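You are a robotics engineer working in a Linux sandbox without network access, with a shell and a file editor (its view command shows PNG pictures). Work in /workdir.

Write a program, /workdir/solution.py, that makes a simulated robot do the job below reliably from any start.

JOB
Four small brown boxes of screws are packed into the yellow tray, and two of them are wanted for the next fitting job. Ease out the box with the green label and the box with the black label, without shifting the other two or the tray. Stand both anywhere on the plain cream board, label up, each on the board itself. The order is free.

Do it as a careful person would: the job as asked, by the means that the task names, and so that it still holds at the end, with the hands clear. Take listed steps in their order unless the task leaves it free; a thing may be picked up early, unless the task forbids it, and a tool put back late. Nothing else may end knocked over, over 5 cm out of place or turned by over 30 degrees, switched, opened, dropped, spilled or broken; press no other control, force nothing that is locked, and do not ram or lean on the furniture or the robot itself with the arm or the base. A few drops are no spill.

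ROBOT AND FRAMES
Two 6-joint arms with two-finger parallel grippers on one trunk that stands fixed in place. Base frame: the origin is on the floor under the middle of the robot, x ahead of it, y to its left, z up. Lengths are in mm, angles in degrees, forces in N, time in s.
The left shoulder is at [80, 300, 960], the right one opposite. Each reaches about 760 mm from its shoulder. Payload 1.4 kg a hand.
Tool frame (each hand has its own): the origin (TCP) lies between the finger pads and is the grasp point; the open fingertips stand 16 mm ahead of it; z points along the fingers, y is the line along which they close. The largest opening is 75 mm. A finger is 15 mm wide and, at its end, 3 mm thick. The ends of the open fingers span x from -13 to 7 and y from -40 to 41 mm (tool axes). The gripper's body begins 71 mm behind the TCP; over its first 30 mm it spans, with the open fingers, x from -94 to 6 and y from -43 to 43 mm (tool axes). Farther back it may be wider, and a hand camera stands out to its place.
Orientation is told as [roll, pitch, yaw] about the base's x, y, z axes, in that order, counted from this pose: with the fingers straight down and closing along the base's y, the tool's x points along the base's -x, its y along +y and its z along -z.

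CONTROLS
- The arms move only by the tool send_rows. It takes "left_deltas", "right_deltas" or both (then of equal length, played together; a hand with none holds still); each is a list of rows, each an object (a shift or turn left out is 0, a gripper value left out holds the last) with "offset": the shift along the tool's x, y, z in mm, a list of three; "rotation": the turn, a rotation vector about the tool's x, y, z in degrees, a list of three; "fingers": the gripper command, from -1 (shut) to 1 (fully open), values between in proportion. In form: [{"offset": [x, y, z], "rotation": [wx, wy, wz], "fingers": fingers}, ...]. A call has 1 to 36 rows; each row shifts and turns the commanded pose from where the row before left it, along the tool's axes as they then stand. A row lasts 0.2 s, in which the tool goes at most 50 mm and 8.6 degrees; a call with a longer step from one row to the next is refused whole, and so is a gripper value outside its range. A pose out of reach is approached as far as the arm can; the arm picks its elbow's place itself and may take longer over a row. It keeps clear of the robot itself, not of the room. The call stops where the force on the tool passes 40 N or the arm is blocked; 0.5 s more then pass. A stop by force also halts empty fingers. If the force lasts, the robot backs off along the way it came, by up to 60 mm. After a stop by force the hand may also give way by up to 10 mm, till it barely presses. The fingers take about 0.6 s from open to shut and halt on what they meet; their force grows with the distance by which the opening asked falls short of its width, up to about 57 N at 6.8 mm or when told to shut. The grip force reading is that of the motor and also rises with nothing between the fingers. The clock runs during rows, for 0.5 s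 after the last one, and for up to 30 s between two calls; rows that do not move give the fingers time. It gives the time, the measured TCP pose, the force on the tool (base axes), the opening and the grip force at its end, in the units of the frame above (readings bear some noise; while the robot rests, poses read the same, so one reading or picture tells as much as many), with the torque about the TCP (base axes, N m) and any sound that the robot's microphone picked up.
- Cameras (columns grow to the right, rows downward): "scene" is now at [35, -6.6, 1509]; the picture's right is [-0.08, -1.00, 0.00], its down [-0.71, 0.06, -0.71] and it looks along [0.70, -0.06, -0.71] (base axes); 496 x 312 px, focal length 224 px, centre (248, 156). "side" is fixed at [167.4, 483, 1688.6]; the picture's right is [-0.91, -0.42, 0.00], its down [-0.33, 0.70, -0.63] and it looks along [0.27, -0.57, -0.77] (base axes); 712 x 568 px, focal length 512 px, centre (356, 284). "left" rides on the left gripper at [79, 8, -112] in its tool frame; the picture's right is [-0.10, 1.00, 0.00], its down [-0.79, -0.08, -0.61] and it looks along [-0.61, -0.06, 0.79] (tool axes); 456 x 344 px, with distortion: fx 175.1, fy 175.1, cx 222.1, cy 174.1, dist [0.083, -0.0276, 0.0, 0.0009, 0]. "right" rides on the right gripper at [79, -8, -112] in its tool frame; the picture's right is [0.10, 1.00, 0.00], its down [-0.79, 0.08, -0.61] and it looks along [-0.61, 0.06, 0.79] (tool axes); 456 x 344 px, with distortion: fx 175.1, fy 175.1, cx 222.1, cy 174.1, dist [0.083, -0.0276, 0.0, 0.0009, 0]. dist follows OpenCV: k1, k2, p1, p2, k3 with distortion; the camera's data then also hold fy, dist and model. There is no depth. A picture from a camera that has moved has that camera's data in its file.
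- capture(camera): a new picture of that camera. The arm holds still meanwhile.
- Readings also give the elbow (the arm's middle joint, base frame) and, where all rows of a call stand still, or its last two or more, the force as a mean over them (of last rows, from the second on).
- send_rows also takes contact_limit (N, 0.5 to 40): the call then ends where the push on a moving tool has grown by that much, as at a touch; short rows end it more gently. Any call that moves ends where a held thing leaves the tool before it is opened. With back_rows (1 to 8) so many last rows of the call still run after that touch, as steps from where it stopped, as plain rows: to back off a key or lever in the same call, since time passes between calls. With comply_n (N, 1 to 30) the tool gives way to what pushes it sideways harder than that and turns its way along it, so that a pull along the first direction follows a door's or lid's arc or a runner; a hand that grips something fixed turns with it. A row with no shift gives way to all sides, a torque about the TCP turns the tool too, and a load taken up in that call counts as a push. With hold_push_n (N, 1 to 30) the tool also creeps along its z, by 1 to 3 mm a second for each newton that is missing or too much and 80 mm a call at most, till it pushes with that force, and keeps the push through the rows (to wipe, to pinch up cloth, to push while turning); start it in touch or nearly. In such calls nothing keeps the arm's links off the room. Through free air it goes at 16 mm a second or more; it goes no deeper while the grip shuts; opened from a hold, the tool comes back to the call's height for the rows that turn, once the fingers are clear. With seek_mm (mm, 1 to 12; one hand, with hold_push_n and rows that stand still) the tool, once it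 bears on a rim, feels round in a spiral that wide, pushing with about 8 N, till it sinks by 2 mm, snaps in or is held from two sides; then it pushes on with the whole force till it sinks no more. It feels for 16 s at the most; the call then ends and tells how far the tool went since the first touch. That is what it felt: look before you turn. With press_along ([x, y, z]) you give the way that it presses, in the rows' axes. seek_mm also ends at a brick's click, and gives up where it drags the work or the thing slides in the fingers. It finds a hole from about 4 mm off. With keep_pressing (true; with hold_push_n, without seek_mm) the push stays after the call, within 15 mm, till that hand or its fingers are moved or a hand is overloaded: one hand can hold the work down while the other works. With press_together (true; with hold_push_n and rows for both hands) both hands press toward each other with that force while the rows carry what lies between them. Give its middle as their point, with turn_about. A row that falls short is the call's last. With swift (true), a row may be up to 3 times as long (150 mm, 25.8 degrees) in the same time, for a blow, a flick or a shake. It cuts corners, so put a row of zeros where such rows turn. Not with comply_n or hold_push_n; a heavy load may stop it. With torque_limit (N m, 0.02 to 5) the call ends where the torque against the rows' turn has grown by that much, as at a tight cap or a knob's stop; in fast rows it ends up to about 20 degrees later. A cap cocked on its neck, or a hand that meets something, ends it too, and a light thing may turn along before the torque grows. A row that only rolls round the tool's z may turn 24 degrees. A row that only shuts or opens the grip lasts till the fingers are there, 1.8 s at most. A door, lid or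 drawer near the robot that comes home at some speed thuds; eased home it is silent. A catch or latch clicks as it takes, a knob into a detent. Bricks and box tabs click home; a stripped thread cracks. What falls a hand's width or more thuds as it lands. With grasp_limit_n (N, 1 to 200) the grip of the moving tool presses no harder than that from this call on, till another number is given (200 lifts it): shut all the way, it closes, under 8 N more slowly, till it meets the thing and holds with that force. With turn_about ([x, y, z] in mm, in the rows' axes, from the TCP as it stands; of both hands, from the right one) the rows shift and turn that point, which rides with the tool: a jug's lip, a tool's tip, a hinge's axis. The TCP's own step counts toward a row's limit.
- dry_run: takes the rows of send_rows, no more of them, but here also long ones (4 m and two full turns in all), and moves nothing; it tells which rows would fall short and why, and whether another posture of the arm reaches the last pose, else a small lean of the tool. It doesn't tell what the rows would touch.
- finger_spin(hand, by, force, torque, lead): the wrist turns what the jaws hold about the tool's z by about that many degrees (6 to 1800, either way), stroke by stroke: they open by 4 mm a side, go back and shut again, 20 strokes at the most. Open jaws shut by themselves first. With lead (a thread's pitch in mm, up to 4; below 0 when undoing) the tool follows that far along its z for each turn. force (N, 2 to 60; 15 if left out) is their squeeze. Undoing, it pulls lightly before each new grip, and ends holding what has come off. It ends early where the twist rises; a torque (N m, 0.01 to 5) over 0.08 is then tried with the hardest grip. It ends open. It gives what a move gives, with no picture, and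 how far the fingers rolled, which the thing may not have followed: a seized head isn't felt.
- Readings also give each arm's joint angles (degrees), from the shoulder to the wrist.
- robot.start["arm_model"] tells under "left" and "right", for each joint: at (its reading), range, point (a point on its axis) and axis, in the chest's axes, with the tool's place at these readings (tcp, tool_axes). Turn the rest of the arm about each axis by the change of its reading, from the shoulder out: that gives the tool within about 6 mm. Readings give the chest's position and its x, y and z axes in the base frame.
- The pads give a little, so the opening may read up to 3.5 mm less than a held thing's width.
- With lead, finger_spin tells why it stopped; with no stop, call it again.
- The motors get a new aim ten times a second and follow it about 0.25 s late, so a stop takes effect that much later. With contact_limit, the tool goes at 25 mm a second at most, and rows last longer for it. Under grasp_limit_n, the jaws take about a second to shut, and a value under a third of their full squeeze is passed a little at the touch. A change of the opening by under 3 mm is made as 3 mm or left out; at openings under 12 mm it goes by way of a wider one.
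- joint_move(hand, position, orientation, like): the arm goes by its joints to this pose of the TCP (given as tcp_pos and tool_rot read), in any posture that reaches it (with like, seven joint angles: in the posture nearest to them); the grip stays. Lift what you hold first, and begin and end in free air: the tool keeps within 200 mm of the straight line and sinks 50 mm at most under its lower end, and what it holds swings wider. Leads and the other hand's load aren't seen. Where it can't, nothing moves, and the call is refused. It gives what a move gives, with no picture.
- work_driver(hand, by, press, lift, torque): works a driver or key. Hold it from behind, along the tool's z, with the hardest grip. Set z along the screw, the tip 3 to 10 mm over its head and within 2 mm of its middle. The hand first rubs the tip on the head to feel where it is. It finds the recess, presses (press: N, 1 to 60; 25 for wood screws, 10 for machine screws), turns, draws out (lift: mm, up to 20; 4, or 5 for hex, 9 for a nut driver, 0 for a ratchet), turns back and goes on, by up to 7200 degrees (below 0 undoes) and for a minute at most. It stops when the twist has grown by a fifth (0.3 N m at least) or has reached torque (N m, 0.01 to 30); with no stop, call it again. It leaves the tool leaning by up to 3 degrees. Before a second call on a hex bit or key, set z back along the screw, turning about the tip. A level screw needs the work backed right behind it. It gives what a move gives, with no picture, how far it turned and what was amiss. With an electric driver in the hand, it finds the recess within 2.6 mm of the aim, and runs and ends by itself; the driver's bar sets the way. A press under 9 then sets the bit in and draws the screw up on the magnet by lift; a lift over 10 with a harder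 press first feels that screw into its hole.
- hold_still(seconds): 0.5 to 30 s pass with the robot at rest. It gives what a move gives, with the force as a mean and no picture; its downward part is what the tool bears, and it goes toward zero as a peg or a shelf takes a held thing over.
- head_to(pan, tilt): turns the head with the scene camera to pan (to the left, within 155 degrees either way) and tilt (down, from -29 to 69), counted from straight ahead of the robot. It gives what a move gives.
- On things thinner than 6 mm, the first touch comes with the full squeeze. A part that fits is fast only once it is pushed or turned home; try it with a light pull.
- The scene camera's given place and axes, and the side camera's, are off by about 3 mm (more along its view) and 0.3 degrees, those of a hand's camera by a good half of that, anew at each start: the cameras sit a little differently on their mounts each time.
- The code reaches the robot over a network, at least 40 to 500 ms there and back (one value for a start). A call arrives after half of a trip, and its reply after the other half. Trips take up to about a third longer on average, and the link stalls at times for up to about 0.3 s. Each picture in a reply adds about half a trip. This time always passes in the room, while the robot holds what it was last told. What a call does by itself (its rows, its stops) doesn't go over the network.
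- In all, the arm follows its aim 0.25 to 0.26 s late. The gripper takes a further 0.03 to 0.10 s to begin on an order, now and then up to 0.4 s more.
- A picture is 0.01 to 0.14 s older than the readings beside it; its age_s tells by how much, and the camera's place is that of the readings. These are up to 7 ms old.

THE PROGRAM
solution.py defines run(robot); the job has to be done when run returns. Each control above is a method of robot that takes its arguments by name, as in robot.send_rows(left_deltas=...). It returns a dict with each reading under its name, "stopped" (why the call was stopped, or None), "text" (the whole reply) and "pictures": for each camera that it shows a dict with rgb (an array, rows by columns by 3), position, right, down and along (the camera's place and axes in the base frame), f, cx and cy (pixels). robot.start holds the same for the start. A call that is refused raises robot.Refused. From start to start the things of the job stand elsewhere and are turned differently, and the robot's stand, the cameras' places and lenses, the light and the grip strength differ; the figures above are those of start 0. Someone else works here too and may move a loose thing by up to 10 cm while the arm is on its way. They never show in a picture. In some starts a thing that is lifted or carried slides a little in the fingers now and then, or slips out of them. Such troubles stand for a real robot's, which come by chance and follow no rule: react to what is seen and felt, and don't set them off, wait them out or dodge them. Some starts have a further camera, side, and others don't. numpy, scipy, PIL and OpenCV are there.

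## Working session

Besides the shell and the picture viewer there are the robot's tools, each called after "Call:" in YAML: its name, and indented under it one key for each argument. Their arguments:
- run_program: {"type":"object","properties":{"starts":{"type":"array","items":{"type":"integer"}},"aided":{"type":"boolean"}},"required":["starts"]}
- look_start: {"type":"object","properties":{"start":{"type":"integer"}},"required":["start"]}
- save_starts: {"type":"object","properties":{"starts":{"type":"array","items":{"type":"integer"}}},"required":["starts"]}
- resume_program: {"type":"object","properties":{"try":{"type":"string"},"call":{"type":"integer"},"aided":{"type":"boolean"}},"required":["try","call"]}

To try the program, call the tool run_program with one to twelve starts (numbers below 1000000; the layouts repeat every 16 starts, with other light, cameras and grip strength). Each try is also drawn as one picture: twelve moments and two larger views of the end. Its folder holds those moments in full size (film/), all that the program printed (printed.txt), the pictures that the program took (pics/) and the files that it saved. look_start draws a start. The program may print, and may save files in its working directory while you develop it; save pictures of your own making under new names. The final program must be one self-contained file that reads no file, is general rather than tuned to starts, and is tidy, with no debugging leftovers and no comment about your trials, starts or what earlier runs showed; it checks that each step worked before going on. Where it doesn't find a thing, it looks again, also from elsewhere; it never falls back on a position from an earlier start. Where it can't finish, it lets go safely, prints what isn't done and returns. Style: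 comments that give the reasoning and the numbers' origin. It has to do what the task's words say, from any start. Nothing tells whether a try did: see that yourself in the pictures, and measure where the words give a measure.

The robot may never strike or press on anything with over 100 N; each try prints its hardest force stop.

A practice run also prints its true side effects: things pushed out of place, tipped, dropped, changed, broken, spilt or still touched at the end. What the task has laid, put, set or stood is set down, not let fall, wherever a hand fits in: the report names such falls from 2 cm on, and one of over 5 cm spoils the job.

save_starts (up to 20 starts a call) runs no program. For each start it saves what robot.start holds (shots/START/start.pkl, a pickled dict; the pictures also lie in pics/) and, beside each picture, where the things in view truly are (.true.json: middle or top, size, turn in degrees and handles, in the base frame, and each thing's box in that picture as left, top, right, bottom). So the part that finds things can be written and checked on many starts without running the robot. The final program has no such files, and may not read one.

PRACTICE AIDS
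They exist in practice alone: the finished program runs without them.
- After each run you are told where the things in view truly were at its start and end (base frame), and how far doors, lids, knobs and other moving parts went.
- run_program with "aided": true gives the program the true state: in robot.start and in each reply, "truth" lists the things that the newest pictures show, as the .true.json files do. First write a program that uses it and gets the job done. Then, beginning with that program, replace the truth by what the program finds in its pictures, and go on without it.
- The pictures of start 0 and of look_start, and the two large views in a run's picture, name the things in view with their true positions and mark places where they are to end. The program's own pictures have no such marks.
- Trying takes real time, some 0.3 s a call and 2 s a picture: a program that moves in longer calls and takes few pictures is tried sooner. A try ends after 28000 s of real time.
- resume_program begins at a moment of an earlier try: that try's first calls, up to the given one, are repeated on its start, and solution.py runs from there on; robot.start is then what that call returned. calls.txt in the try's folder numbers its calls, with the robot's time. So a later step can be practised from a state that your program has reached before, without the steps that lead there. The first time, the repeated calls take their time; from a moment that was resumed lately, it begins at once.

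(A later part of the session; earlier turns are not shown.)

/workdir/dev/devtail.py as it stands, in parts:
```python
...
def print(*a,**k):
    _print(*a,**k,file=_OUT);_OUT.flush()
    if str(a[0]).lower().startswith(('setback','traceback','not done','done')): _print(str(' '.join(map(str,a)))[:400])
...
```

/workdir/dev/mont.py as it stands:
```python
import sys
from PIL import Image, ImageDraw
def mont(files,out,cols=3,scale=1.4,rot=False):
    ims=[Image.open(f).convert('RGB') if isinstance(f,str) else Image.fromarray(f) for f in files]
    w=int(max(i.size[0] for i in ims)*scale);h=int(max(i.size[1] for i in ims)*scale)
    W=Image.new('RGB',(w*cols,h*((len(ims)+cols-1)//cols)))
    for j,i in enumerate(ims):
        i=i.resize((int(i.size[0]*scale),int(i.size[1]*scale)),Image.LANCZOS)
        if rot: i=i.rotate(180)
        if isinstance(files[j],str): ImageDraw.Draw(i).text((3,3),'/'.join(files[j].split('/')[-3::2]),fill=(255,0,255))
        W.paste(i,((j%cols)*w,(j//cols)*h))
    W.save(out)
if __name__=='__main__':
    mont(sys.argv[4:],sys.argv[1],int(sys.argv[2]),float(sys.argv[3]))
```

```bash
cd /workdir/dev; cat job.py; cat devtail.py; cat show.py; ls /workdir /workdir/runs
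```

```text
# ---------------------------------------------------------------------------
# The job
# ---------------------------------------------------------------------------
BENCH = 900.0
TILT = 45.0
GRIP_FORCE = 30.0


class Job:
    def __init__(self, robot):
        self.robot = robot
        self.hand, self.other_hand = Hand(robot, "right"), Hand(robot, "left")
        self.things = {}
        self.held = None   # the box in the hand, its pose in the tool's frame

    def park(self, hand):
        """Raise the hand and swing it outward, out of the head camera's view of the work."""
        outward = np.sign(hand.arm.base[1])
        rest = hand_pose(hand.arm.base + (190, outward * 170, 80), outward * 35, 15)
        now = hand.pose
        hand.move(now.shifted(UP * max(0, 1020 - now.p[2])), rest, opening=0)

    def survey(self):
        """Find board, tray and boxes with the head camera."""
        view = View(self.robot.capture(camera="scene")["pictures"]["scene"])
        found = []
        for name, size, pattern, feature, z in (
                ("board", BOARD, slab_pattern(BOARD, BOARD_RGB, 8), tone, 18),
                ("tray", TRAY, slab_pattern(TRAY, TRAY_RGB, 8, (50, 140)), yellowness, 25)):
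            matches = search(view, {name: pattern}, feature, 8, np.array([520, 0, BENCH + z]), 450,
                             range(-90, 90, 5))
            if not matches:
                raise Setback("no " + name)
            pose = matches[0][2]
            found.append(Thing(name, size, level([*pose.p[:2], BENCH + size[2] / 2], pose.yaw)))
        board, tray = found
        middle = np.r_[(board.pose.p + tray.pose.p)[:2] / 2, BENCH + 64]
        for score, name, pose in search(view, {c: lid_pattern(c, 3) for c in LABEL_RGB}, tone, 3,
                                        middle, 400, range(-180, 180, 12)):
            if score > 0.55 and name not in [t.name for t in found]:
                foot = (board.top if board.inset(pose.p) > 0 else
                        BENCH + TRAY_WALL if tray.inset(pose.p) > 0 else BENCH)
                ray = pose.p - view.camera.p
                lid = view.camera.p + ray * (foot + BOX[2] - view.camera.p[2]) / ray[2]
                found.append(Thing(name, BOX, level(lid - UP * BOX[2] / 2, pose.yaw)))
        slacks = [[15, 15, 0, 0, 0, 6]] * 2 + [[3, 3, 0, 0, 0, 6]] * (len(found) - 2)
        _, found, quality = fit(view, view.camera, [0] * 6, found, slacks, [7, 5, 4, 3, 2, 2])
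        self.things = {t.name: t for t in found}
        dev_show("survey", view, view.camera, found, quality, None)  # DEV

    def look(self, view=None, wide=False, loose=0.7):
        """Measure the hand's true pose against the things; gives how well each one matched."""
        hand = self.hand
        view = view or hand.view()
        if self.held:
            box = self.held.at(hand.pose @ self.held.pose)
            _, (box,), (quality,) = fit(view, hand.pose, [0] * 6, [box], [[4, 4, 4, 2, 4, 2]],
                                        [10, 8, 6, 4, 3, 2, 2])
            self.held = box.at(hand.pose.inverse() @ box.pose)
            dev_show("held", view, view.camera, [box], [quality], hand)  # DEV
            corners = np.vstack([box.outline() + s * box.pose.R[:, 2] * box.half[2] for s in (-1, 1)])
            cv2.fillConvexPoly(view.free, cv2.convexHull(view.pixels(corners).astype(np.int32)), 0)
        things = list(self.things.values())
        spans = [14, 12, 10, 8, 6, 4, 3] if wide else [8, 6, 4, 3]
        slack = [5, 5, 5, 2, 2, 2]
        pose, _, _ = fit(view, hand.pose, slack, things, [[0] * 6] * len(things), spans)
        view.camera = pose @ hand.mount
        pose, things, quality = fit(view, pose, slack, things, [[loose, loose, 0, 0, 0, 0.7 * loose]] * len(things),
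                                    [5, 4, 3, 2, 2] if loose > 1 else [3, 2, 2])
        hand.place_at(pose)
        self.things = {t.name: t for t in things}
        dev_show("look", view, pose @ hand.mount, things, quality, hand)  # DEV
        return {t.name: q for t, q in zip(things, quality)}

    def register(self, view):
        """First alignment of the hand with the things, from the labels that its camera sees."""
        hand = self.hand
        middle = hand.pose.out([0, 0, 90])
        middle[2] = BENCH + 58
        matches = search(view, {c: lid_pattern(c, 3) for c in LABEL_RGB}, tone, 3, middle, 200,
                         range(-180, 180, 12))
        pairs = [(self.things[n].pose.out([(-30, 0, 27.5), (30, 0, 27.5)]),
                  view.pixels(p.out([(-30, 0, 0), (30, 0, 0)])))
                 for s, n, p in matches if s > 0.7 and n in self.things]
        if not pairs:
            raise Setback("no label in the hand camera")
        points, pixels = (np.vstack(part) for part in zip(*pairs))

        def miss(step):
            seen = view.pixels(points, hand.pose.nudged(step) @ hand.mount)
            return np.r_[(seen - pixels).ravel() / 3, step / [6, 6, 6, 3, 3, 3]]
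        result = least_squares(miss, np.zeros(6))
        print("  register", result.x, result.cost.round(1))  # DEV
        if np.abs(result.fun).max() > 3:
            raise Setback("the boxes are not where they were seen")
        hand.place_at(hand.pose.nudged(result.x))
        view.camera = hand.pose @ hand.mount

    def grip_pose(self, name, above):
        box = self.things[name]
        return hand_pose(box.pose.out([0, 0, box.half[2] + above]), wrap(box.pose.yaw, 180), TILT)

    def pick(self, name):
        hand = self.hand
        grip = self.grip_pose(name, 0)
        hand.move(hand_pose(grip.p + turn(UP * grip.yaw) @ (-60, 0, 80), grip.yaw, 27), opening=0)
        view = hand.view()
        if not hand.calibrated:
            hand.calibrate(view)
        self.register(view)
        self.look(view, loose=2)
        for above in (34, 11, -5):
            for _ in range(6):
                hand.move(self.grip_pose(name, above), opening=68, speed=120 if above == 34 else 50)
                quality = self.look(wide=above == 34)
                if quality[name][0] < 0.5:
                    raise Setback("the box is not where it was seen")
                goal = self.grip_pose(name, above)
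                miss = level(goal.p, goal.yaw).into(hand.pose.p)
                print("  miss", above, miss, rotvec(hand.pose.R @ goal.R.T))  # DEV
                if (np.abs(miss) < (5, 1.2 if above > 0 else 2.5, 4 if above > 0 else 2)).all():
                    break
        hand.set_opening(0, grasp_limit_n=GRIP_FORCE)
        self.look()
        box = self.things.pop(name)
        self.held = box.at(hand.pose.inverse() @ box.pose)
        print("  held", self.held.pose.p, rotvec(self.held.pose.R))  # DEV
        start = hand.pose
        goal = start.shifted(UP * 4)
        for load in np.arange(2.5, 11, 1.5):
            hand.move(goal, speed=30, load=load)
            print("  lift miss", difference(hand.pose, goal), "load", load, round(hand.weigh(), 1))  # DEV
            if hand.pose.p[2] > start.p[2] + 5:
                break
        hand.load = hand.weigh()
        goal = start.shifted(UP * 75)
        hand.move(goal, speed=50)
        print("  lift miss", difference(hand.pose, goal), "load", round(hand.weigh(), 1))  # DEV
        hand.load = hand.weigh()
        self.look(wide=True)
        print("  held", self.held.pose.p, rotvec(self.held.pose.R))  # DEV

    def spot(self, box, grip, others):
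        """The place on the board that is easiest to reach; `grip` is the hand in the box's frame."""
        board, arm = self.things["board"], self.hand.arm
        best, choice = -np.inf, None
        for u, v in itertools.product(np.arange(-45, 46, 5), np.arange(-130, 131, 5)):
            p = board.pose.out([u, v, board.half[2] + box.half[2]])
            for off in (0, -15, -30):
                there = box.at(level(p, arm.heading(p) + off - grip.yaw))
                merit = arm.reserve(there.pose @ grip) + off / 10
                if (merit > best and board.inset(there.outline()).min() > 16
                        and all(clearance(there, other) > 26 for other in others)):
                    best, choice = merit, there
        if choice is None:
            raise Setback("no room on the board")
        return choice

    def put(self, first):
        hand = self.hand
        start = hand.pose @ self.held.pose
        grip = self.held.pose.inverse()
        others = [t for t in self.things.values() if t.name != "board"]
        spot = self.spot(self.held, grip, others)
        if first:
            spot = self.spot(self.held, grip, others + [spot])
        print("  spot", spot.pose.p, round(spot.pose.yaw), "reserve", round(hand.arm.reserve(spot.pose @ grip)))  # DEV
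        on_board = self.things["board"].pose.inverse() @ spot.pose
        goal = spot.pose.shifted(UP * 18)
        path = []
        for share in np.linspace(0, 1, 25):
            box = self.held.at(between(start, goal, share))
            foot = max([t.top + 18 for t in self.things.values() if clearance(box, t) < 20] + [BENCH + 36])
            path.append(Pose([*box.pose.p[:2], foot + 27.5], box.pose.R))
        for a, b in zip(path, path[1:]):
            b.p[2] = max(b.p[2], a.p[2] - 0.7 * np.linalg.norm((a.p - b.p)[:2]))
        path.append(goal)
        hand.move(*[p @ grip for p in path[1:]], speed=100)
        print("  carry miss", difference(hand.pose, goal @ grip), "load", round(hand.weigh(), 1))  # DEV
        for above in (12, -2, None):
            quality = self.look(wide=True)
            print("  held", self.held.pose.p, rotvec(self.held.pose.R))  # DEV
            goal = self.things["board"].pose @ on_board
            print("  box miss", difference(hand.pose @ self.held.pose, goal))  # DEV
            if quality["board"][0] < 0.5:
                self.robot.capture(camera="scene")  # DEV
                raise Setback("the board is not where it was seen")
            if above is None:
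                break
            hand.move(goal.shifted(UP * above) @ self.held.pose.inverse(), speed=30)
        hand.move(hand.pose.shifted(UP * -2), load=0)
        print("  load", round(hand.weigh(), 1))  # DEV
        hand.set_opening(FULL_OPENING)
        box = hand.pose @ self.held.pose
        self.things[self.held.name] = self.held.at(level([*box.p[:2], spot.pose.p[2]], box.yaw))
        self.held = None
        self.look(loose=2)
        back = turn(UP * hand.pose.yaw) @ (-1, 0, 0)
        hand.move(hand.pose.shifted(UP * 35 + 20 * back), hand.pose.shifted(UP * 70 + 80 * back), speed=90)


def run(robot):
    job = Job(robot)
    try:
        job.park(job.other_hand)
        job.park(job.hand)
        robot.head_to(pan=-3, tilt=50)
        for name in ("black", "green"):
            job.survey()
            job.pick(name)
            job.put(name == "black")
            job.park(job.hand)
        job.survey()
    except Setback as why:
        print("setback", why)
        job.hand.view()  # DEV
        job.hand.robot.capture(camera="scene")  # DEV


# ----- development only -----
import pickle, traceback
np.set_printoptions(precision=1, suppress=True, linewidth=200)
_NAMES={'box of three and a half by sixteen screws':'green','box of five by seventy screws':'black','box of four by forty screws':'purple','box of four by thirty screws':'blue','cream panel offcut':'board','parts tray':'tray'}
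_LOG=[];_N=[0]
_OUT=open('dev.txt','w');_print=print
def print(*a,**k):
    _print(*a,**k,file=_OUT);_OUT.flush()
    if str(a[0]).lower().startswith(('setback','traceback','not done','done')): _print(str(' '.join(map(str,a)))[:400])
def dev_show(tag, view, camera, things, quality, hand):
    _N[0]+=1
    e=''
    if hand is not None and tag!='held': e=f"err {hand.pose.p-hand.read.p} {rotvec(hand.pose.R@hand.read.R.T)}"
    print(f" #{_N[0]} {tag} {e}",' '.join(f"{t.name}:{q[0]:.2f}/{q[1]}" + (f"{t.pose.p.round()}{t.pose.yaw:.0f}" if tag=='survey' else '') for t,q in zip(things,quality)))
    _LOG.append(('show',_N[0],tag,view.rgb.astype('uint8'),view.free>0.5,view.focal,view.centre,view.dist,camera.p,camera.R,[(t.name,t.pose.p,t.pose.R) for t in things]))
class _Spy:
    def __init__(s,r):
        s._r=r;s.start=r.start;s.Refused=r.Refused;s.T={};s.n=0;_LOG.append(('call','start',{},r.start));s.truth(r.start)
    def truth(s,r):
        for t in r.get('truth',[]):
            n=_NAMES.get(t['name'])
            if n:
                v=(t['centre'],round(wrap(t['yaw']+0.5)-0.5),t.get('tilt'))
                if s.T.get(n)!=v: print('   TRUTH',n,*v)
                s.T[n]=v
    def __getattr__(s,name):
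        f=getattr(s._r,name)
        def g(**kw):
            r=f(**kw);s.n+=1;_LOG.append(('call',name,kw,r))
            if name=='send_rows':
                side='right' if 'right_deltas' in kw else 'left'
                snd=[l for l in r['text'].split('\n') if 'sound' in l or 'heard' in l]
                print(f"[{s.n}] t={r['clock']} {side[0]} {len(kw[side+'_deltas'])} rows",r[side+'_tcp_pos'],r[side+'_tool_rot'],'F',r[side+'_contact_force'],'gap',r[side+'_finger_gap'],r[side+'_finger_force'],'STOP '+str(r['stopped']) if r['stopped'] else '',*snd)
            s.truth(r)
            return r
        return g
_run=run
def run(robot):
    try: _run(_Spy(robot))
    except Exception: print(traceback.format_exc())
    pickle.dump(_LOG,open('log.pkl','wb'))
import sys
from vt import *
from mont import mont
def shows(run):
    for e in pickle.load(open(f'/workdir/runs/{run}/log.pkl','rb')):
        if e[0]=='show':
            _,n,tag,rgb,free,focal,centre,dist,p,R,th=e
            v=View.__new__(View);v.rgb=rgb.astype('f');v.free=free.astype('f');v.focal=focal;v.centre=centre;v.dist=dist;v.camera=Pose(p,R);v.root=np.sqrt(v.rgb);v.mount=Pose(np.zeros(3),np.eye(3))
            yield n,tag,v,[Thing(nm,BOARD if nm=='board' else TRAY if nm=='tray' else BOX,Pose(pp,RR)) for nm,pp,RR in th]
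if __name__=='__main__':
    ims=[]
    for a in sys.argv[1:]:
        run,ns=a.split(':');ns=[int(x) for x in ns.split(',')]
        for n,tag,v,th in shows(run):
            if n in ns:
                rgb=v.rgb.copy();im=draw(v,v.camera,th,1.3)
                raw=cv2.resize(rgb,None,fx=1.3,fy=1.3).astype('uint8');m=cv2.resize(v.free,None,fx=1.3,fy=1.3)<.5;im[m]=raw[m]
                if tag!='survey': im=im[::-1,::-1].copy()
                cv2.putText(im,f'{run} #{n} {tag}',(3,14),0,.5,(255,0,255));ims.append(im)
    mont(ims,'/workdir/pics/m0.png',min(3,len(ims)),1)
/workdir:
__pycache__
dev
pics
runs
shots
solution.py
start0

/workdir/runs:
002_start0
002_start1
003_start0
004_start0
004_start1
004_start3
005_start2
005_start3
005_start4
005_start5
005_start6
005_start7
006_start0
```

View /workdir/start0/pics/000_side.png

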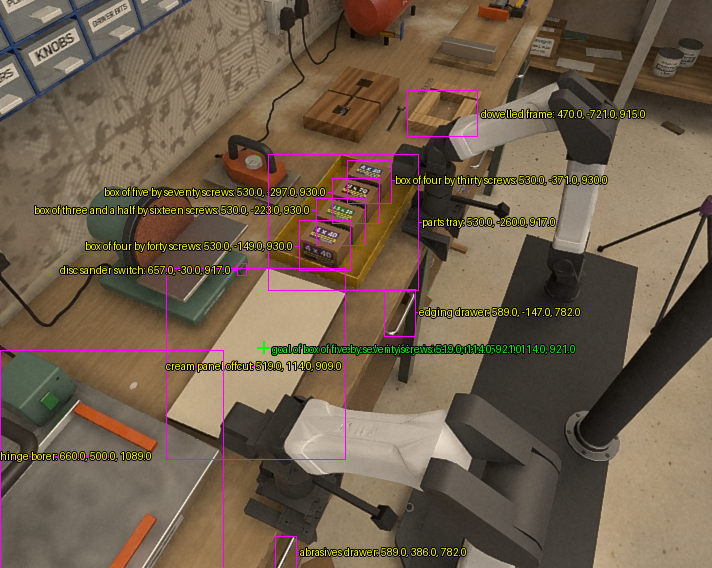

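```bash
cd /workdir/dev; cat vt.py; cat mont.py; cat t5.py; sed -n 1,200p ../runs/004_start0/dev.txt | cut -c1-220; ls ../runs/004_start0
```

```text
from vision import *
import pickle,json,glob,time
np.set_printoptions(precision=1,suppress=True,linewidth=170)
NAMES={'box of three and a half by sixteen screws':'green','box of five by seventy screws':'black','box of four by forty screws':'purple','box of four by thirty screws':'blue','cream panel offcut':'board','parts tray':'tray'}
def truth_things(lst):
    o={}
    for t in lst:
        n=NAMES.get(t['name'])
        if n:
            size=BOARD if n=='board' else TRAY if n=='tray' else BOX
            p=np.array(t['centre']);p[2]=np.mean(t['foot_top_z'])
            o[n]=Thing(n,size,level(p,wrap(t['yaw']-90,180) if n=='tray' else wrap(t['yaw'],180) if n=='board' else wrap(t['yaw']-180)))
    return o
def shot(s):
    d=pickle.load(open(f'../shots/{s}/start.pkl','rb'));l=[]
    for f in glob.glob(f'../shots/{s}/pics/*.true.json'): l+=json.load(open(f))['things']
    return d,truth_things(l)
def draw(view,camera,things,sc=3):
    im=cv2.resize(view.rgb,None,fx=sc,fy=sc,interpolation=cv2.INTER_CUBIC).clip(0,255).astype('uint8')
    im[cv2.resize(view.free,None,fx=sc,fy=sc)<.5,2]=120
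    for t,(local,found,normal,_,w) in zip(things,edge_marks(view,camera,things,3)):
        if not len(local): continue
        px=view.pixels(t.pose.out(local),camera)
        for p,f,n,ww in zip(px,found,normal,w):
            ok=ww>.1 and np.linalg.norm(p-f)<1.2
            d=n[::-1]*(1,-1)*2
            cv2.line(im,tuple((((p-d)+.5)*sc*16-8).astype(int)),tuple((((p+d)+.5)*sc*16-8).astype(int)),(0,255,255) if ok else (255,0,0),1,cv2.LINE_AA,4)
    return im
import sys
from PIL import Image, ImageDraw
def mont(files,out,cols=3,scale=1.4,rot=False):
    ims=[Image.open(f).convert('RGB') if isinstance(f,str) else Image.fromarray(f) for f in files]
    w=int(max(i.size[0] for i in ims)*scale);h=int(max(i.size[1] for i in ims)*scale)
    W=Image.new('RGB',(w*cols,h*((len(ims)+cols-1)//cols)))
    for j,i in enumerate(ims):
        i=i.resize((int(i.size[0]*scale),int(i.size[1]*scale)),Image.LANCZOS)
        if rot: i=i.rotate(180)
        if isinstance(files[j],str): ImageDraw.Draw(i).text((3,3),'/'.join(files[j].split('/')[-3::2]),fill=(255,0,255))
        W.paste(i,((j%cols)*w,(j//cols)*h))
    W.save(out)
if __name__=='__main__':
    mont(sys.argv[4:],sys.argv[1],int(sys.argv[2]),float(sys.argv[3]))
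from vt import *
exec(open('hand.py').read())
d,T=shot(0);A=Arm(d,'right');print(A.knuckle,A.wrist_up,A.wrist_back,A.length)
for p,yaw in (((490,60,968),40),((490,60,968),0),((490,100,968),75)):
    g=hand_pose(p,yaw,45);q=A.solve(g,A.solve(g,A.zero));print(A.reserve(g), A.length*(1-np.cos(np.radians(q[2]-13.8)/2)),q)
def pair(board,tilt,edge,gap,offs):
    C=[]
    for u in np.arange(-45,46,4):
        for v in np.arange(-135,136,4):
            p=board.pose.out([u,v,9+27.5])
            if np.hypot(p[0]-60,p[1]+300)>690: continue
            for off in offs:
                yaw=A.heading(p)+off;b=BX.at(level(p,yaw))
                if board.inset(b.outline()).min()>edge: C.append((A.reserve(hand_pose(p+(0,0,22.5+15),yaw,tilt)),off,b))
    C.sort(key=lambda c:-c[0])
    P=np.array([c[2].pose.p for c in C])
    for i,c in enumerate(C):
        for j in np.nonzero(np.linalg.norm(P[:i]-P[i],axis=1)>60+gap)[0]:
            if clearance(c[2],C[j][2])>gap: return c,C[j]
BX=T['green']
for s in (0,2,3,5,7,9,11,12,13,15):
    d,T=shot(s);o=[]
    for tilt,edge,gap,offs in ((45,12,20,(-30,-15,0,15,30)),(50,12,20,(-30,-15,0,15,30)),(45,8,16,(-30,-15,0,15,30))):
        f,n=pair(T['board'],tilt,edge,gap,offs);o.append(f"{f[0]:.0f}/{n[0]:.0f} off {f[1]},{n[1]} {f[2].pose.p[:2].round()}{n[2].pose.p[:2].round()}")
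    print(s,T['board'].pose.p[:2],' | '.join(o))
   TRUTH green [530.0, -223.0, 930.0] -180 0
   TRUTH board [519.0, 114.0, 909.0] -177 0
   TRUTH black [530.0, -297.0, 930.0] -180 0
   TRUTH tray [530.0, -260.0, 917.0] 90 0
   TRUTH blue [530.0, -371.0, 930.0] -180 0
   TRUTH purple [530.0, -149.0, 930.0] -180 0
[1] t=3.1 l 12 rows [250.0, 470.0, 1040.1] [-0.3, -15.0, 35.1] F [-0.3, -3.8, -2.5] gap 0.0 43.7 
[2] t=6.2 r 12 rows [249.8, -469.5, 1037.6] [-0.3, -14.8, -34.9] F [-0.6, 3.5, -2.3] gap 0.0 43.9 
 #1 survey  board:1.00/52[514. 117. 909.]2 tray:0.71/66[ 527. -260.  918.]0 green:0.98/50[ 523. -219.  930.]-0 purple:0.95/55[ 522. -146.  930.]0 blue:0.98/48[ 522. -366.  930.]-0 black:1.00/49[ 522. -292.  930.]-1
[5] t=15.0 r 10 rows [463.9, -291.8, 1039.4] [0.0, -27.4, -0.8] F [-7.4, 0.1, -3.5] gap 0.0 43.8 
CAL [0.  0.4 0. ] 0.42 0.49
  register [-5.6  1.8 -2.7  0.8  1.  -0.2] 1.3
 #2 look err [-5.3  1.8 -2.2] [ 1.   1.4 -0.3] board:1.00/15 tray:0.64/47 green:0.93/55 purple:0.94/48 blue:0.89/55 black:0.92/36
[7] t=18.3 r 6 rows [525.7, -296.3, 994.6] [-1.7, -46.1, 0.7] F [5.7, 0.9, 2.5] gap 67.9 0.1 
 #3 look err [-5.8  4.4 -3.2] [ 0.6  2.6 -0. ] board:0.00/0 tray:0.00/1 green:0.85/48 purple:0.82/33 blue:0.82/45 black:0.91/46
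  miss 34 [-2.9  0.9 -1.8] [-0.6  1.4 -0.3]
[9] t=20.5 r 4 rows [526.6, -297.2, 969.3] [-1.0, -47.3, 0.5] F [1.4, 2.0, 2.0] gap 67.9 0.0 
 #4 look err [-6.4  4.8 -3.2] [ 0.6  1.9 -0. ] board:0.00/0 tray:0.00/0 green:0.79/38 purple:0.68/31 blue:0.83/42 black:0.85/34
  miss 11 [-2.5  0.  -3.3] [-0.  -0.4 -0.3]
[11] t=22.3 r 3 rows [527.9, -296.3, 955.2] [-1.0, -46.9, 0.8] F [0.0, 1.5, 2.6] gap 67.9 0.0 
 #5 look err [-6.5  5.  -3. ] [ 0.5  1.4 -0. ] board:0.00/0 tray:1.00/2 green:0.77/30 purple:0.71/31 blue:0.88/34 black:0.94/33
  miss -5 [-1.2  0.7 -0.9] [-0.1 -0.5  0.1]
[13] t=24.3 r 2 rows [527.9, -296.8, 953.8] [-1.0, -46.6, 0.8] F [-1.2, 0.5, 1.2] gap 59.1 18.3 
 #6 look err [-6.6  5.1 -2.8] [ 0.5  1.4 -0. ] board:0.00/0 tray:1.00/3 green:0.78/32 purple:0.71/31 blue:0.79/34 black:0.93/30
  held [13.2 -0.3 15.2] [   0.4 -134.7    0.1]
[15] t=26.7 r 6 rows [523.3, -296.8, 956.7] [-1.0, -45.1, 1.0] F [1.3, -0.4, -5.6] gap 59.1 18.6 
   TRUTH black [525.0, -297.0, 932.0] -180 1
  lift miss [-4.3 -0.1 -8.4  0.   1.6  0.1] load 2.8
[16] t=28.1 r 3 rows [523.0, -295.9, 957.6] [-1.0, -44.9, 1.0] F [-0.4, -0.3, -6.8] gap 59.1 18.1 
   TRUTH black [524.0, -297.0, 932.0] -180 2
  lift miss [-4.6  0.8 -7.5  0.   1.8  0.1] load 5.0
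[17] t=29.5 r 3 rows [524.8, -297.5, 959.3] [-1.1, -45.5, 0.9] F [6.0, 0.0, -6.4] gap 59.1 18.5 
   TRUTH black [526.0, -298.0, 933.0] -180 1
  lift miss [-2.8 -0.8 -5.9 -0.   1.2 -0. ] load 6.5
[18] t=30.9 r 3 rows [530.3, -296.2, 967.9] [-1.4, -47.4, 1.1] F [2.0, 0.5, -7.0] gap 59.1 17.7 
   TRUTH black [532.0, -299.0, 942.0] -180 1
  lift miss [ 2.8  0.5  2.5 -0.2 -0.7 -0.1] load 6.4
[19] t=33.2 r 8 rows [529.3, -297.5, 1028.8] [-1.1, -47.1, 0.7] F [-2.0, 0.6, -8.9] gap 59.1 18.1 
   TRUTH black [531.0, -298.0, 1003.0] -180 0
  lift miss [ 1.8 -0.7  0.4 -0.  -0.4 -0.2] load 5.6
   TRUTH black [532.0, -298.0, 1003.0] -180 0
 #7 held  black:0.87/30
 #8 look err [-7.8  6.4 -5.3] [-0.2  1.  -0.2] board:1.00/1 tray:0.60/10 green:0.86/36 purple:0.93/30 blue:0.86/35
  held [12.4 -0.4 16.6] [   0.3 -135.1   -0.5]
  spot [499.1 121.2 945.5] 43 reserve 23
[21] t=39.3 r 23 rows [509.1, 123.7, 997.9] [0.6, -47.3, 43.6] F [3.2, 2.1, -4.0] gap 59.1 18.1 
   TRUTH black [515.0, 119.0, 967.0] -136 0
  carry miss [ 2.2  3.6  8.7  0.9 -1.   0. ] load 5.8
 #9 held  black:0.83/30
 #10 look err [-4.8 -4.5 -8.7] [-2.3  1.6 -0.4] board:0.75/20 tray:0.00/0 green:0.00/0 purple:0.00/0 blue:0.00/0
  held [12.5 -0.5 16.8] [   0.1 -134.9   -0.8]
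  box miss [ 8.  -0.6 22.6 -0.9 -0.  -0. ]
[23] t=41.4 r 4 rows [501.6, 123.9, 979.2] [1.5, -47.4, 43.3] F [-0.5, -1.0, -6.8] gap 59.1 17.9 
   TRUTH black [507.0, 119.0, 948.0] -136 1
 #11 held  black:0.66/29
 #12 look err [-1.1 -7.8 -9.9] [-2.3  2.5 -0.1] board:1.00/22 tray:0.00/0 green:0.00/0 purple:0.00/0 blue:0.00/0
  held [13.6 -0.9 15.7] [  -0.5 -135.    -1.8]
  box miss [ 2.8 -4.9  3.  -0.8  0.3  0.6]
[25] t=43.2 r 3 rows [502.4, 128.9, 978.8] [1.9, -49.1, 42.1] F [12.9, 9.4, -0.8] gap 59.1 18.2 
   TRUTH black [508.0, 124.0, 947.0] -136 2
 #13 held  black:0.83/29
 #14 look err [ -1.3  -9.1 -10. ] [-2.2  2.4 -0. ] board:1.00/21 tray:0.00/0 green:0.00/0 purple:0.00/0 blue:0.00/0
  held [12.8 -0.7 16.3] [   0.4 -134.8   -1.5]
  box miss [ 4.5 -0.1  2.2  0.7 -0.2 -0.7]
[27] t=46.0 r 8 rows [500.7, 129.5, 974.1] [1.3, -48.8, 42.5] F [-4.3, -3.6, -2.7] gap 59.1 18.2 
   TRUTH black [508.0, 124.0, 946.0] -137 1
  load 0.4
[28] t=47.3 r 2 rows [500.7, 129.5, 974.4] [1.3, -48.9, 42.5] F [2.5, 1.3, -0.5] gap 75.0 0.1 
   TRUTH black [508.0, 124.0, 945.0] -137 0
 #15 look err [-1.  -8.6 -8.4] [-1.6  1.5 -0.6] board:1.00/21 tray:0.00/0 green:0.00/0 purple:0.00/0 blue:0.00/0 black:0.94/36
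[30] t=50.1 r 8 rows [442.0, 75.2, 1042.4] [1.7, -48.4, 42.2] F [5.8, 6.1, 3.2] gap 75.0 0.0 
[31] t=54.5 r 18 rows [262.2, -469.0, 1043.2] [0.6, -16.8, -35.0] F [-3.0, 4.6, -4.5] gap 0.0 11.1 
 #16 survey  board:1.00/50[514. 116. 909.]2 tray:0.55/66[ 526. -256.  918.]-0 green:0.94/50[ 523. -219.  930.]-0 purple:0.93/55[ 523. -145.  930.]-0 blue:0.98/55[ 522. -366.  930.]0 black:0.96/55[502. 126. 946.]43
[33] t=62.4 r 11 rows [474.6, -212.6, 1044.8] [0.6, -29.6, -0.1] F [2.0, -0.1, 1.9] gap 0.0 10.1 
  register [ 4.   5.3  3.3  0.9 -0.8  0.9] 1.2
 #17 look err [-5.7  3.4 -1. ] [-0.   1.8 -0.6] board:1.00/31 tray:0.77/31 green:0.93/43 purple:0.91/55 blue:0.76/55 black:1.00/3
[35] t=65.7 r 6 rows [528.1, -221.8, 992.5] [-0.4, -46.4, -0.4] F [6.0, 2.4, 2.1] gap 67.9 0.0 
 #18 look err [-6.1  4.6 -3.4] [-0.1  2.6 -0.4] board:1.00/5 tray:0.25/4 green:0.91/46 purple:0.83/47 blue:0.93/30 black:0.00/0
  miss 34 [-1.4  0.9 -3.3] [-0.4  1.3 -0. ]
[37] t=67.6 r 3 rows [530.2, -221.7, 976.0] [0.2, -47.9, -0.8] F [3.3, 1.0, 1.9] gap 67.9 0.0 
 #19 look err [-6.3  4.5 -3.4] [-0.1  2.7 -0.3] board:1.00/2 tray:0.00/3 green:0.82/38 purple:0.83/41 blue:0.93/27 black:0.00/0
  miss 11 [0.  1.  3.5] [-0.  -0.3  0.1]
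[39] t=69.4 r 3 rows [529.5, -223.9, 956.7] [0.4, -47.8, -1.1] F [-0.6, 0.6, 1.9] gap 67.9 0.0 
 #20 look err [-6.8  3.9 -2.7] [-0.1  2.6 -0.3] board:1.00/1 tray:0.33/3 green:0.85/34 purple:0.78/32 blue:0.82/28 black:0.00/0
  miss -5 [-0.9 -1.6  0.6] [ 0.1 -0.3 -0.1]
[41] t=71.5 r 2 rows [530.0, -223.4, 955.5] [0.5, -47.9, -1.1] F [-4.5, -0.2, 0.2] gap 58.6 20.5 
   TRUTH green [530.0, -225.0, 930.0] -180 0
 #21 look err [-6.9  4.8 -2.5] [ 0.   2.4 -0.1] board:1.00/1 tray:1.00/4 green:0.77/30 purple:0.76/37 blue:0.77/26 black:0.00/0
  held [15.4 -1.  16.1] [   0.2 -134.5   -0.4]
[43] t=73.9 r 6 rows [529.3, -224.0, 965.7] [0.3, -47.4, -0.9] F [3.3, 0.5, -3.5] gap 58.6 20.8 
   TRUTH green [529.0, -225.0, 939.0] -180 1
  lift miss [-0.6 -0.5 -1.5 -0.1  0.5  0. ] load 2.4
[44] t=76.2 r 8 rows [531.0, -221.8, 1032.0] [0.5, -48.3, -1.2] F [0.8, -1.1, -5.9] gap 58.6 20.7 
   TRUTH green [532.0, -226.0, 1005.0] 179 0
  lift miss [ 1.2  1.8  1.7  0.  -0.4 -0.1] load 2.1
   TRUTH green [532.0, -225.0, 1005.0] 179 0
 #22 held  green:0.79/29
 #23 look err [-3.9  4.7 -4.9] [-0.3  1.8  0.4] board:1.00/8 tray:0.92/12 purple:0.84/37 blue:0.73/26 black:0.00/0
  held [14.9 -1.5 16.6] [  -0.2 -133.8   -1.2]
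  spot [502.8  12.  945.5] 35 reserve 86
[46] t=80.3 r 14 rows [507.9, 10.0, 991.5] [1.9, -48.1, 33.4] F [1.9, 0.2, -1.7] gap 58.6 20.4 
   TRUTH green [510.0, 3.0, 963.0] -145 1
  carry miss [ 1.1 -0.3  1.   0.1  0.  -0.2] load 2.1
 #24 held  green:0.90/29
 #25 look err [-3.5 -1.6 -6.4] [-1.5  2.5  0.2] board:0.94/36 tray:0.62/13 purple:0.67/3 blue:0.00/0 black:0.91/34
  held [15.1 -1.8 16.7] [   0.5 -134.2   -2.9]
  box miss [ 2.4 -4.6 16.9 -0.7  0.2 -2.2]
[48] t=82.4 r 4 rows [505.7, 15.1, 987.0] [2.4, -48.7, 35.3] F [4.2, 2.4, -0.2] gap 58.6 20.5 
   TRUTH green [508.0, 9.0, 958.0] -143 1
 #26 held  green:0.81/27
 #27 look err [-4.2 -1.6 -6.6] [-1.7  2.7  0.2] board:0.97/38 tray:0.62/13 purple:0.00/0 blue:0.00/0 black:0.88/24
  held [15.5 -1.6 16.1] [   0.9 -133.4   -2.5]
  box miss [-0.6  0.7 12.  -0.3  1.  -0. ]
[50] t=84.4 r 4 rows [508.3, 14.9, 975.5] [1.9, -50.0, 35.5] F [6.0, 3.3, -0.4] gap 58.6 21.0 
   TRUTH green [510.0, 10.0, 947.0] -143 1
 #28 held  green:0.92/25
 #29 look err [-5.4 -0.9 -6.3] [-1.7  2.7  0.4] board:1.00/39 tray:0.64/14 purple:0.00/0 blue:0.00/0 black:0.75/20
  held [15.7 -1.6 15.4] [   1.2 -132.7   -2.8]
  box miss [ 0.8  1.   1.1 -0.3  0.2 -0.3]
[52] t=86.7 r 4 rows [508.6, 15.7, 973.8] [1.7, -50.6, 35.8] F [0.4, -0.7, 0.9] gap 58.6 21.1 
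   TRUTH green [511.0, 10.0, 946.0] -143 1
  load -0.4
[53] t=88.5 r 2 rows [508.7, 15.7, 973.8] [1.8, -50.6, 35.7] F [0.6, -0.3, 0.4] gap 74.6 0.0 
   TRUTH green [511.0, 10.0, 945.0] -143 0
 #30 look err [-6.9 -1.2 -5.1] [-1.6  2.4 -0.7] board:1.00/39 tray:0.67/15 purple:0.00/0 blue:0.00/0 black:0.80/15 green:0.80/35
[55] t=91.3 r 8 rows [444.4, -31.9, 1042.2] [1.8, -50.4, 35.6] F [5.2, 4.6, 1.3] gap 74.6 0.2 
[56] t=95.3 r 16 rows [256.5, -475.5, 1041.8] [-0.1, -17.6, -34.2] F [-0.1, -0.8, -0.4] gap 0.0 19.6 
 #31 survey  board:0.27/55[ 434. -524.  909.]86 tray:0.71/66[ 525. -259.  918.]1 green:0.93/55[520.  13. 928.]37 purple:0.95/55[ 522. -145.  930.]1 blue:0.95/55[ 523. -366.  930.]-0 black:0.95/55[516. 130. 928.]44
calls.txt
dev.txt
film
film.png
log.pkl
pics
printed.txt
solution.py
```

```bash
cd /workdir/dev; tail -12 ../runs/005_start2/dev.txt | cut -c1-260; echo; tail -14 ../runs/005_start6/dev.txt | cut -c1-260; python3 - <<'E'
import pickle
for r in ('005_start2','005_start6'):
    for e in pickle.load(open(f'/workdir/runs/{r}/log.pkl','rb')):
        if e[0]=='call' and e[3].get('stopped'): print(e[3]['text']); print(list(e[3].keys()))
E
cat t7.py
```

```text
   TRUTH green [480.0, -172.0, 930.0] -180 0
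 #28 look err [  2.  -11.1  -4.6] [-1.2  2.4 -1.4] board:1.00/1 tray:0.80/5 green:0.77/30 purple:0.84/32 blue:0.88/25 black:0.00/0
  held [16.3  0.7 15.2] [   0.2 -134.8   -0.3]
[57] t=75.1 r 5 rows [480.1, -163.3, 961.2] [2.6, -47.6, 0.0] F [-3.9, -1.6, -4.5] gap 57.8 25.4 
   TRUTH green [480.0, -169.0, 933.0] -179 0
  lift miss [ 0.6  3.1 -0.3  0.5 -0.   0.5] load 2.5 1.9
[58] t=76.5 r 4 rows [482.4, -167.2, 966.3] [2.4, -48.6, -0.7] F [1.5, 2.1, -3.0] gap 57.8 26.3 
   TRUTH green [482.0, -170.0, 937.0] -180 1
  lift miss [ 2.8 -0.9  4.9  0.3 -1.  -0.3] load 4.0 2.6
[59] t=79.1 r 8 rows [488.9, -162.9, 1012.4] [4.1, -51.4, -1.8] F [-3.9, -2.1, -2.9] gap 14.6 0.0 STOP stopped in row 4 (right hand): the held thing left the tool; the commanded pose is now the measured one
   TRUTH green [484.0, -168.0, 930.0] -179 0
setback stopped in row 4 (right hand): the held thing left the tool; the commanded pose is now the measured one

 #9 look err [ -3.8  -1.5 -13.6] [-0.8  3.6 -1.7] board:0.00/0 tray:0.60/10 green:0.83/35 blue:0.84/37 purple:0.97/31
  held [13.2 -0.4 16.9] [   0.6 -134.6   -0.6]
  spot [433.7 168.  945.5] 36 reserve 28
[23] t=37.5 r 23 rows [433.5, 170.6, 997.8] [2.0, -49.0, 36.6] F [-6.4, -9.2, -9.7] gap 59.0 31.1 
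   TRUTH black [441.0, 158.0, 958.0] -144 1
  carry miss [-0.3  0.6 -0.5  0.3  0.2 -0.1] load 4.7
 #10 held  black:0.83/29
 #11 look err [  3.5 -12.5 -18.1] [-4.5  3.6 -1.4] board:1.00/21 tray:0.00/0 green:0.00/0 blue:0.00/0 purple:0.00/0
  held [13.2 -0.5 17.2] [   0.3 -134.9   -0.9]
  box miss [ 5.4 -9.4 12.2 -1.5  0.8  0.2]
[25] t=39.6 r 3 rows [425.9, 177.9, 983.1] [2.8, -48.7, 36.0] F [-1.5, -3.6, -1.9] gap 59.0 31.4 STOP stopped in row 3 (right hand): the arm was blocked; the commanded pose is now the measured one
   TRUTH black [434.0, 166.0, 946.0] -144 0
setback stopped in row 3 (right hand): the arm was blocked; the commanded pose is now the measured one
   TRUTH black [434.0, 166.0, 945.0] -144 0
clock: 79.1
left_tcp_pos: [250.8, 471.4, 1039.7]
left_tool_rot: [0.3, -15.3, 35.0]
left_contact_force: [0.5, -0.3, -0.1]
left_wrist_torque: [0.02, 0.03, 0.03]
left_finger_gap: 0.0
left_finger_force: 42.1
left_joint angles: [-41.7, -6.3, 0.0, 96.2, 75.0, 88.5, -6.5]
left_elbow: [53.1, 293.9, 1222.0]
right_tcp_pos: [488.9, -162.9, 1012.4]
right_tool_rot: [4.1, -51.4, -1.8]
right_contact_force: [-3.9, -2.1, -2.9]
right_wrist_torque: [-0.04, -0.09, 0.03]
right_finger_gap: 14.6
right_finger_force: 0.0
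right_joint angles: [21.5, 5.0, 0.0, 104.5, 20.4, 104.0, 14.7]
right_elbow: [100.2, -284.0, 1223.0]
right joints allow a turn about the tool's z of: [100.0, -130.0]
chest position: [-0.1, -0.2, 959.9]
chest axes: [[1.0, 0.0, 0.0], [0.0, 1.0, 0.0], [0.0, 0.0, 1.0]]
head pan, tilt: [-3.1, 49.9]
stopped in row 4 (right hand): the held thing left the tool; the commanded pose is now the measured one
['stopped', 'text', 'clock', 'left_tcp_pos', 'left_tool_rot', 'left_contact_force', 'left_wrist_torque', 'left_finger_gap', 'left_finger_force', 'left_joint angles', 'left_elbow', 'right_tcp_pos', 'right_tool_rot', 'right_contact_force', 'right_wrist_torque', 'right_finger_gap', 'right_finger_force', 'right_joint angles', 'right_elbow', "right joints allow a turn about the tool's z of", 'chest position', 'chest axes', 'head pan, tilt', 'stopped in row 4 (right hand)', 'truth', 'pictures']
clock: 39.6
left_tcp_pos: [251.1, 469.4, 1041.8]
left_tool_rot: [0.2, -15.3, 35.1]
left_contact_force: [-0.2, -0.6, -0.7]
left_wrist_torque: [0.0, 0.02, -0.03]
left_finger_gap: 0.0
left_finger_force: 38.6
left_joint angles: [-41.5, -6.4, 0.0, 95.8, 75.4, 88.5, -6.2]
left_elbow: [52.8, 293.9, 1222.0]
right_tcp_pos: [425.9, 177.9, 983.1]
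right_tool_rot: [2.8, -48.7, 36.0]
right_contact_force: [-1.5, -3.6, -1.9]
right_wrist_torque: [0.04, -0.15, -0.02]
right_finger_gap: 59.0
right_finger_force: 31.4
right_joint angles: [54.8, 43.7, 0.0, 54.5, 34.1, 101.3, 12.5]
right_elbow: [177.1, -135.0, 1150.8]
right joints allow a turn about the tool's z of: [100.0, -130.0]
chest position: [-0.2, 0.0, 960.0]
chest axes: [[1.0, 0.0, 0.0], [0.0, 1.0, 0.0], [0.0, 0.0, 1.0]]
head pan, tilt: [-3.0, 50.0]
stops so far: 1
stopped in row 3 (right hand): the arm was blocked; the commanded pose is now the measured one
['stopped', 'text', 'clock', 'left_tcp_pos', 'left_tool_rot', 'left_contact_force', 'left_wrist_torque', 'left_finger_gap', 'left_finger_force', 'left_joint angles', 'left_elbow', 'right_tcp_pos', 'right_tool_rot', 'right_contact_force', 'right_wrist_torque', 'right_finger_gap', 'right_finger_force', 'right_joint angles', 'right_elbow', "right joints allow a turn about the tool's z of", 'chest position', 'chest axes', 'head pan, tilt', 'stops so far', 'stopped in row 3 (right hand)', 'truth', 'pictures']
# recover the hand pose from random perturbations, on logged views
from show import *
from multiprocessing import Pool
d,_=shot(0);exec(open('hand.py').read())
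class R: start=d
MOUNT=Hand(R,'right').mount
SL=[7,7,7,1.5,1.5,1.5];SP=[12,9,6,4,3]
def job(a):
    run,n,v,th=a;v.mount=MOUNT;pose=v.camera@MOUNT.inverse();rng=np.random.default_rng(n)
    Z=[[0]*6]*len(th)
    ref,_,t0=fit(v,pose,th,[SL]+Z,[4,3,3]);out=[];t=time.time()
    for k in range(3):
        p,_,tl=fit(v,ref.nudged(rng.normal(size=6)*[5,7,5,1,1,1]),th,[SL]+Z,SP,16)
        out.append((np.linalg.norm(p.p-ref.p),tl[:,0].sum()/tl[:,1].sum()))
    return run,n,pose.p,t0.sum(0),np.array(out),(time.time()-t)/3
if __name__=='__main__':
    A=[(run,n,v,th) for run in sys.argv[1:] for n,tag,v,th in shows(run) if tag=='look'][::2]
    res=Pool().map(job,A)
    for where,f in (('tray',lambda p:p[1]<-100),('board',lambda p:p[1]>=-100)):
        r=[x for x in res if f(x[2])];o=np.vstack([x[4] for x in r]);ok=o[:,0]<2.5
        print(where,len(r),'conv',ok.mean().round(2),'share ref pct',np.percentile([x[3][0]/x[3][1] for x in r],[0,5,50])*100,'t',np.mean([x[5] for x in r]).round(3))
    for x in res:
        o=x[4];sh=x[3][0]/x[3][1]
        if sh<.75 or (o[:,0]>2.5).any(): print(x[0],x[1],x[2],round(sh,2),x[3],o[:,0],o[:,1]*100)
```

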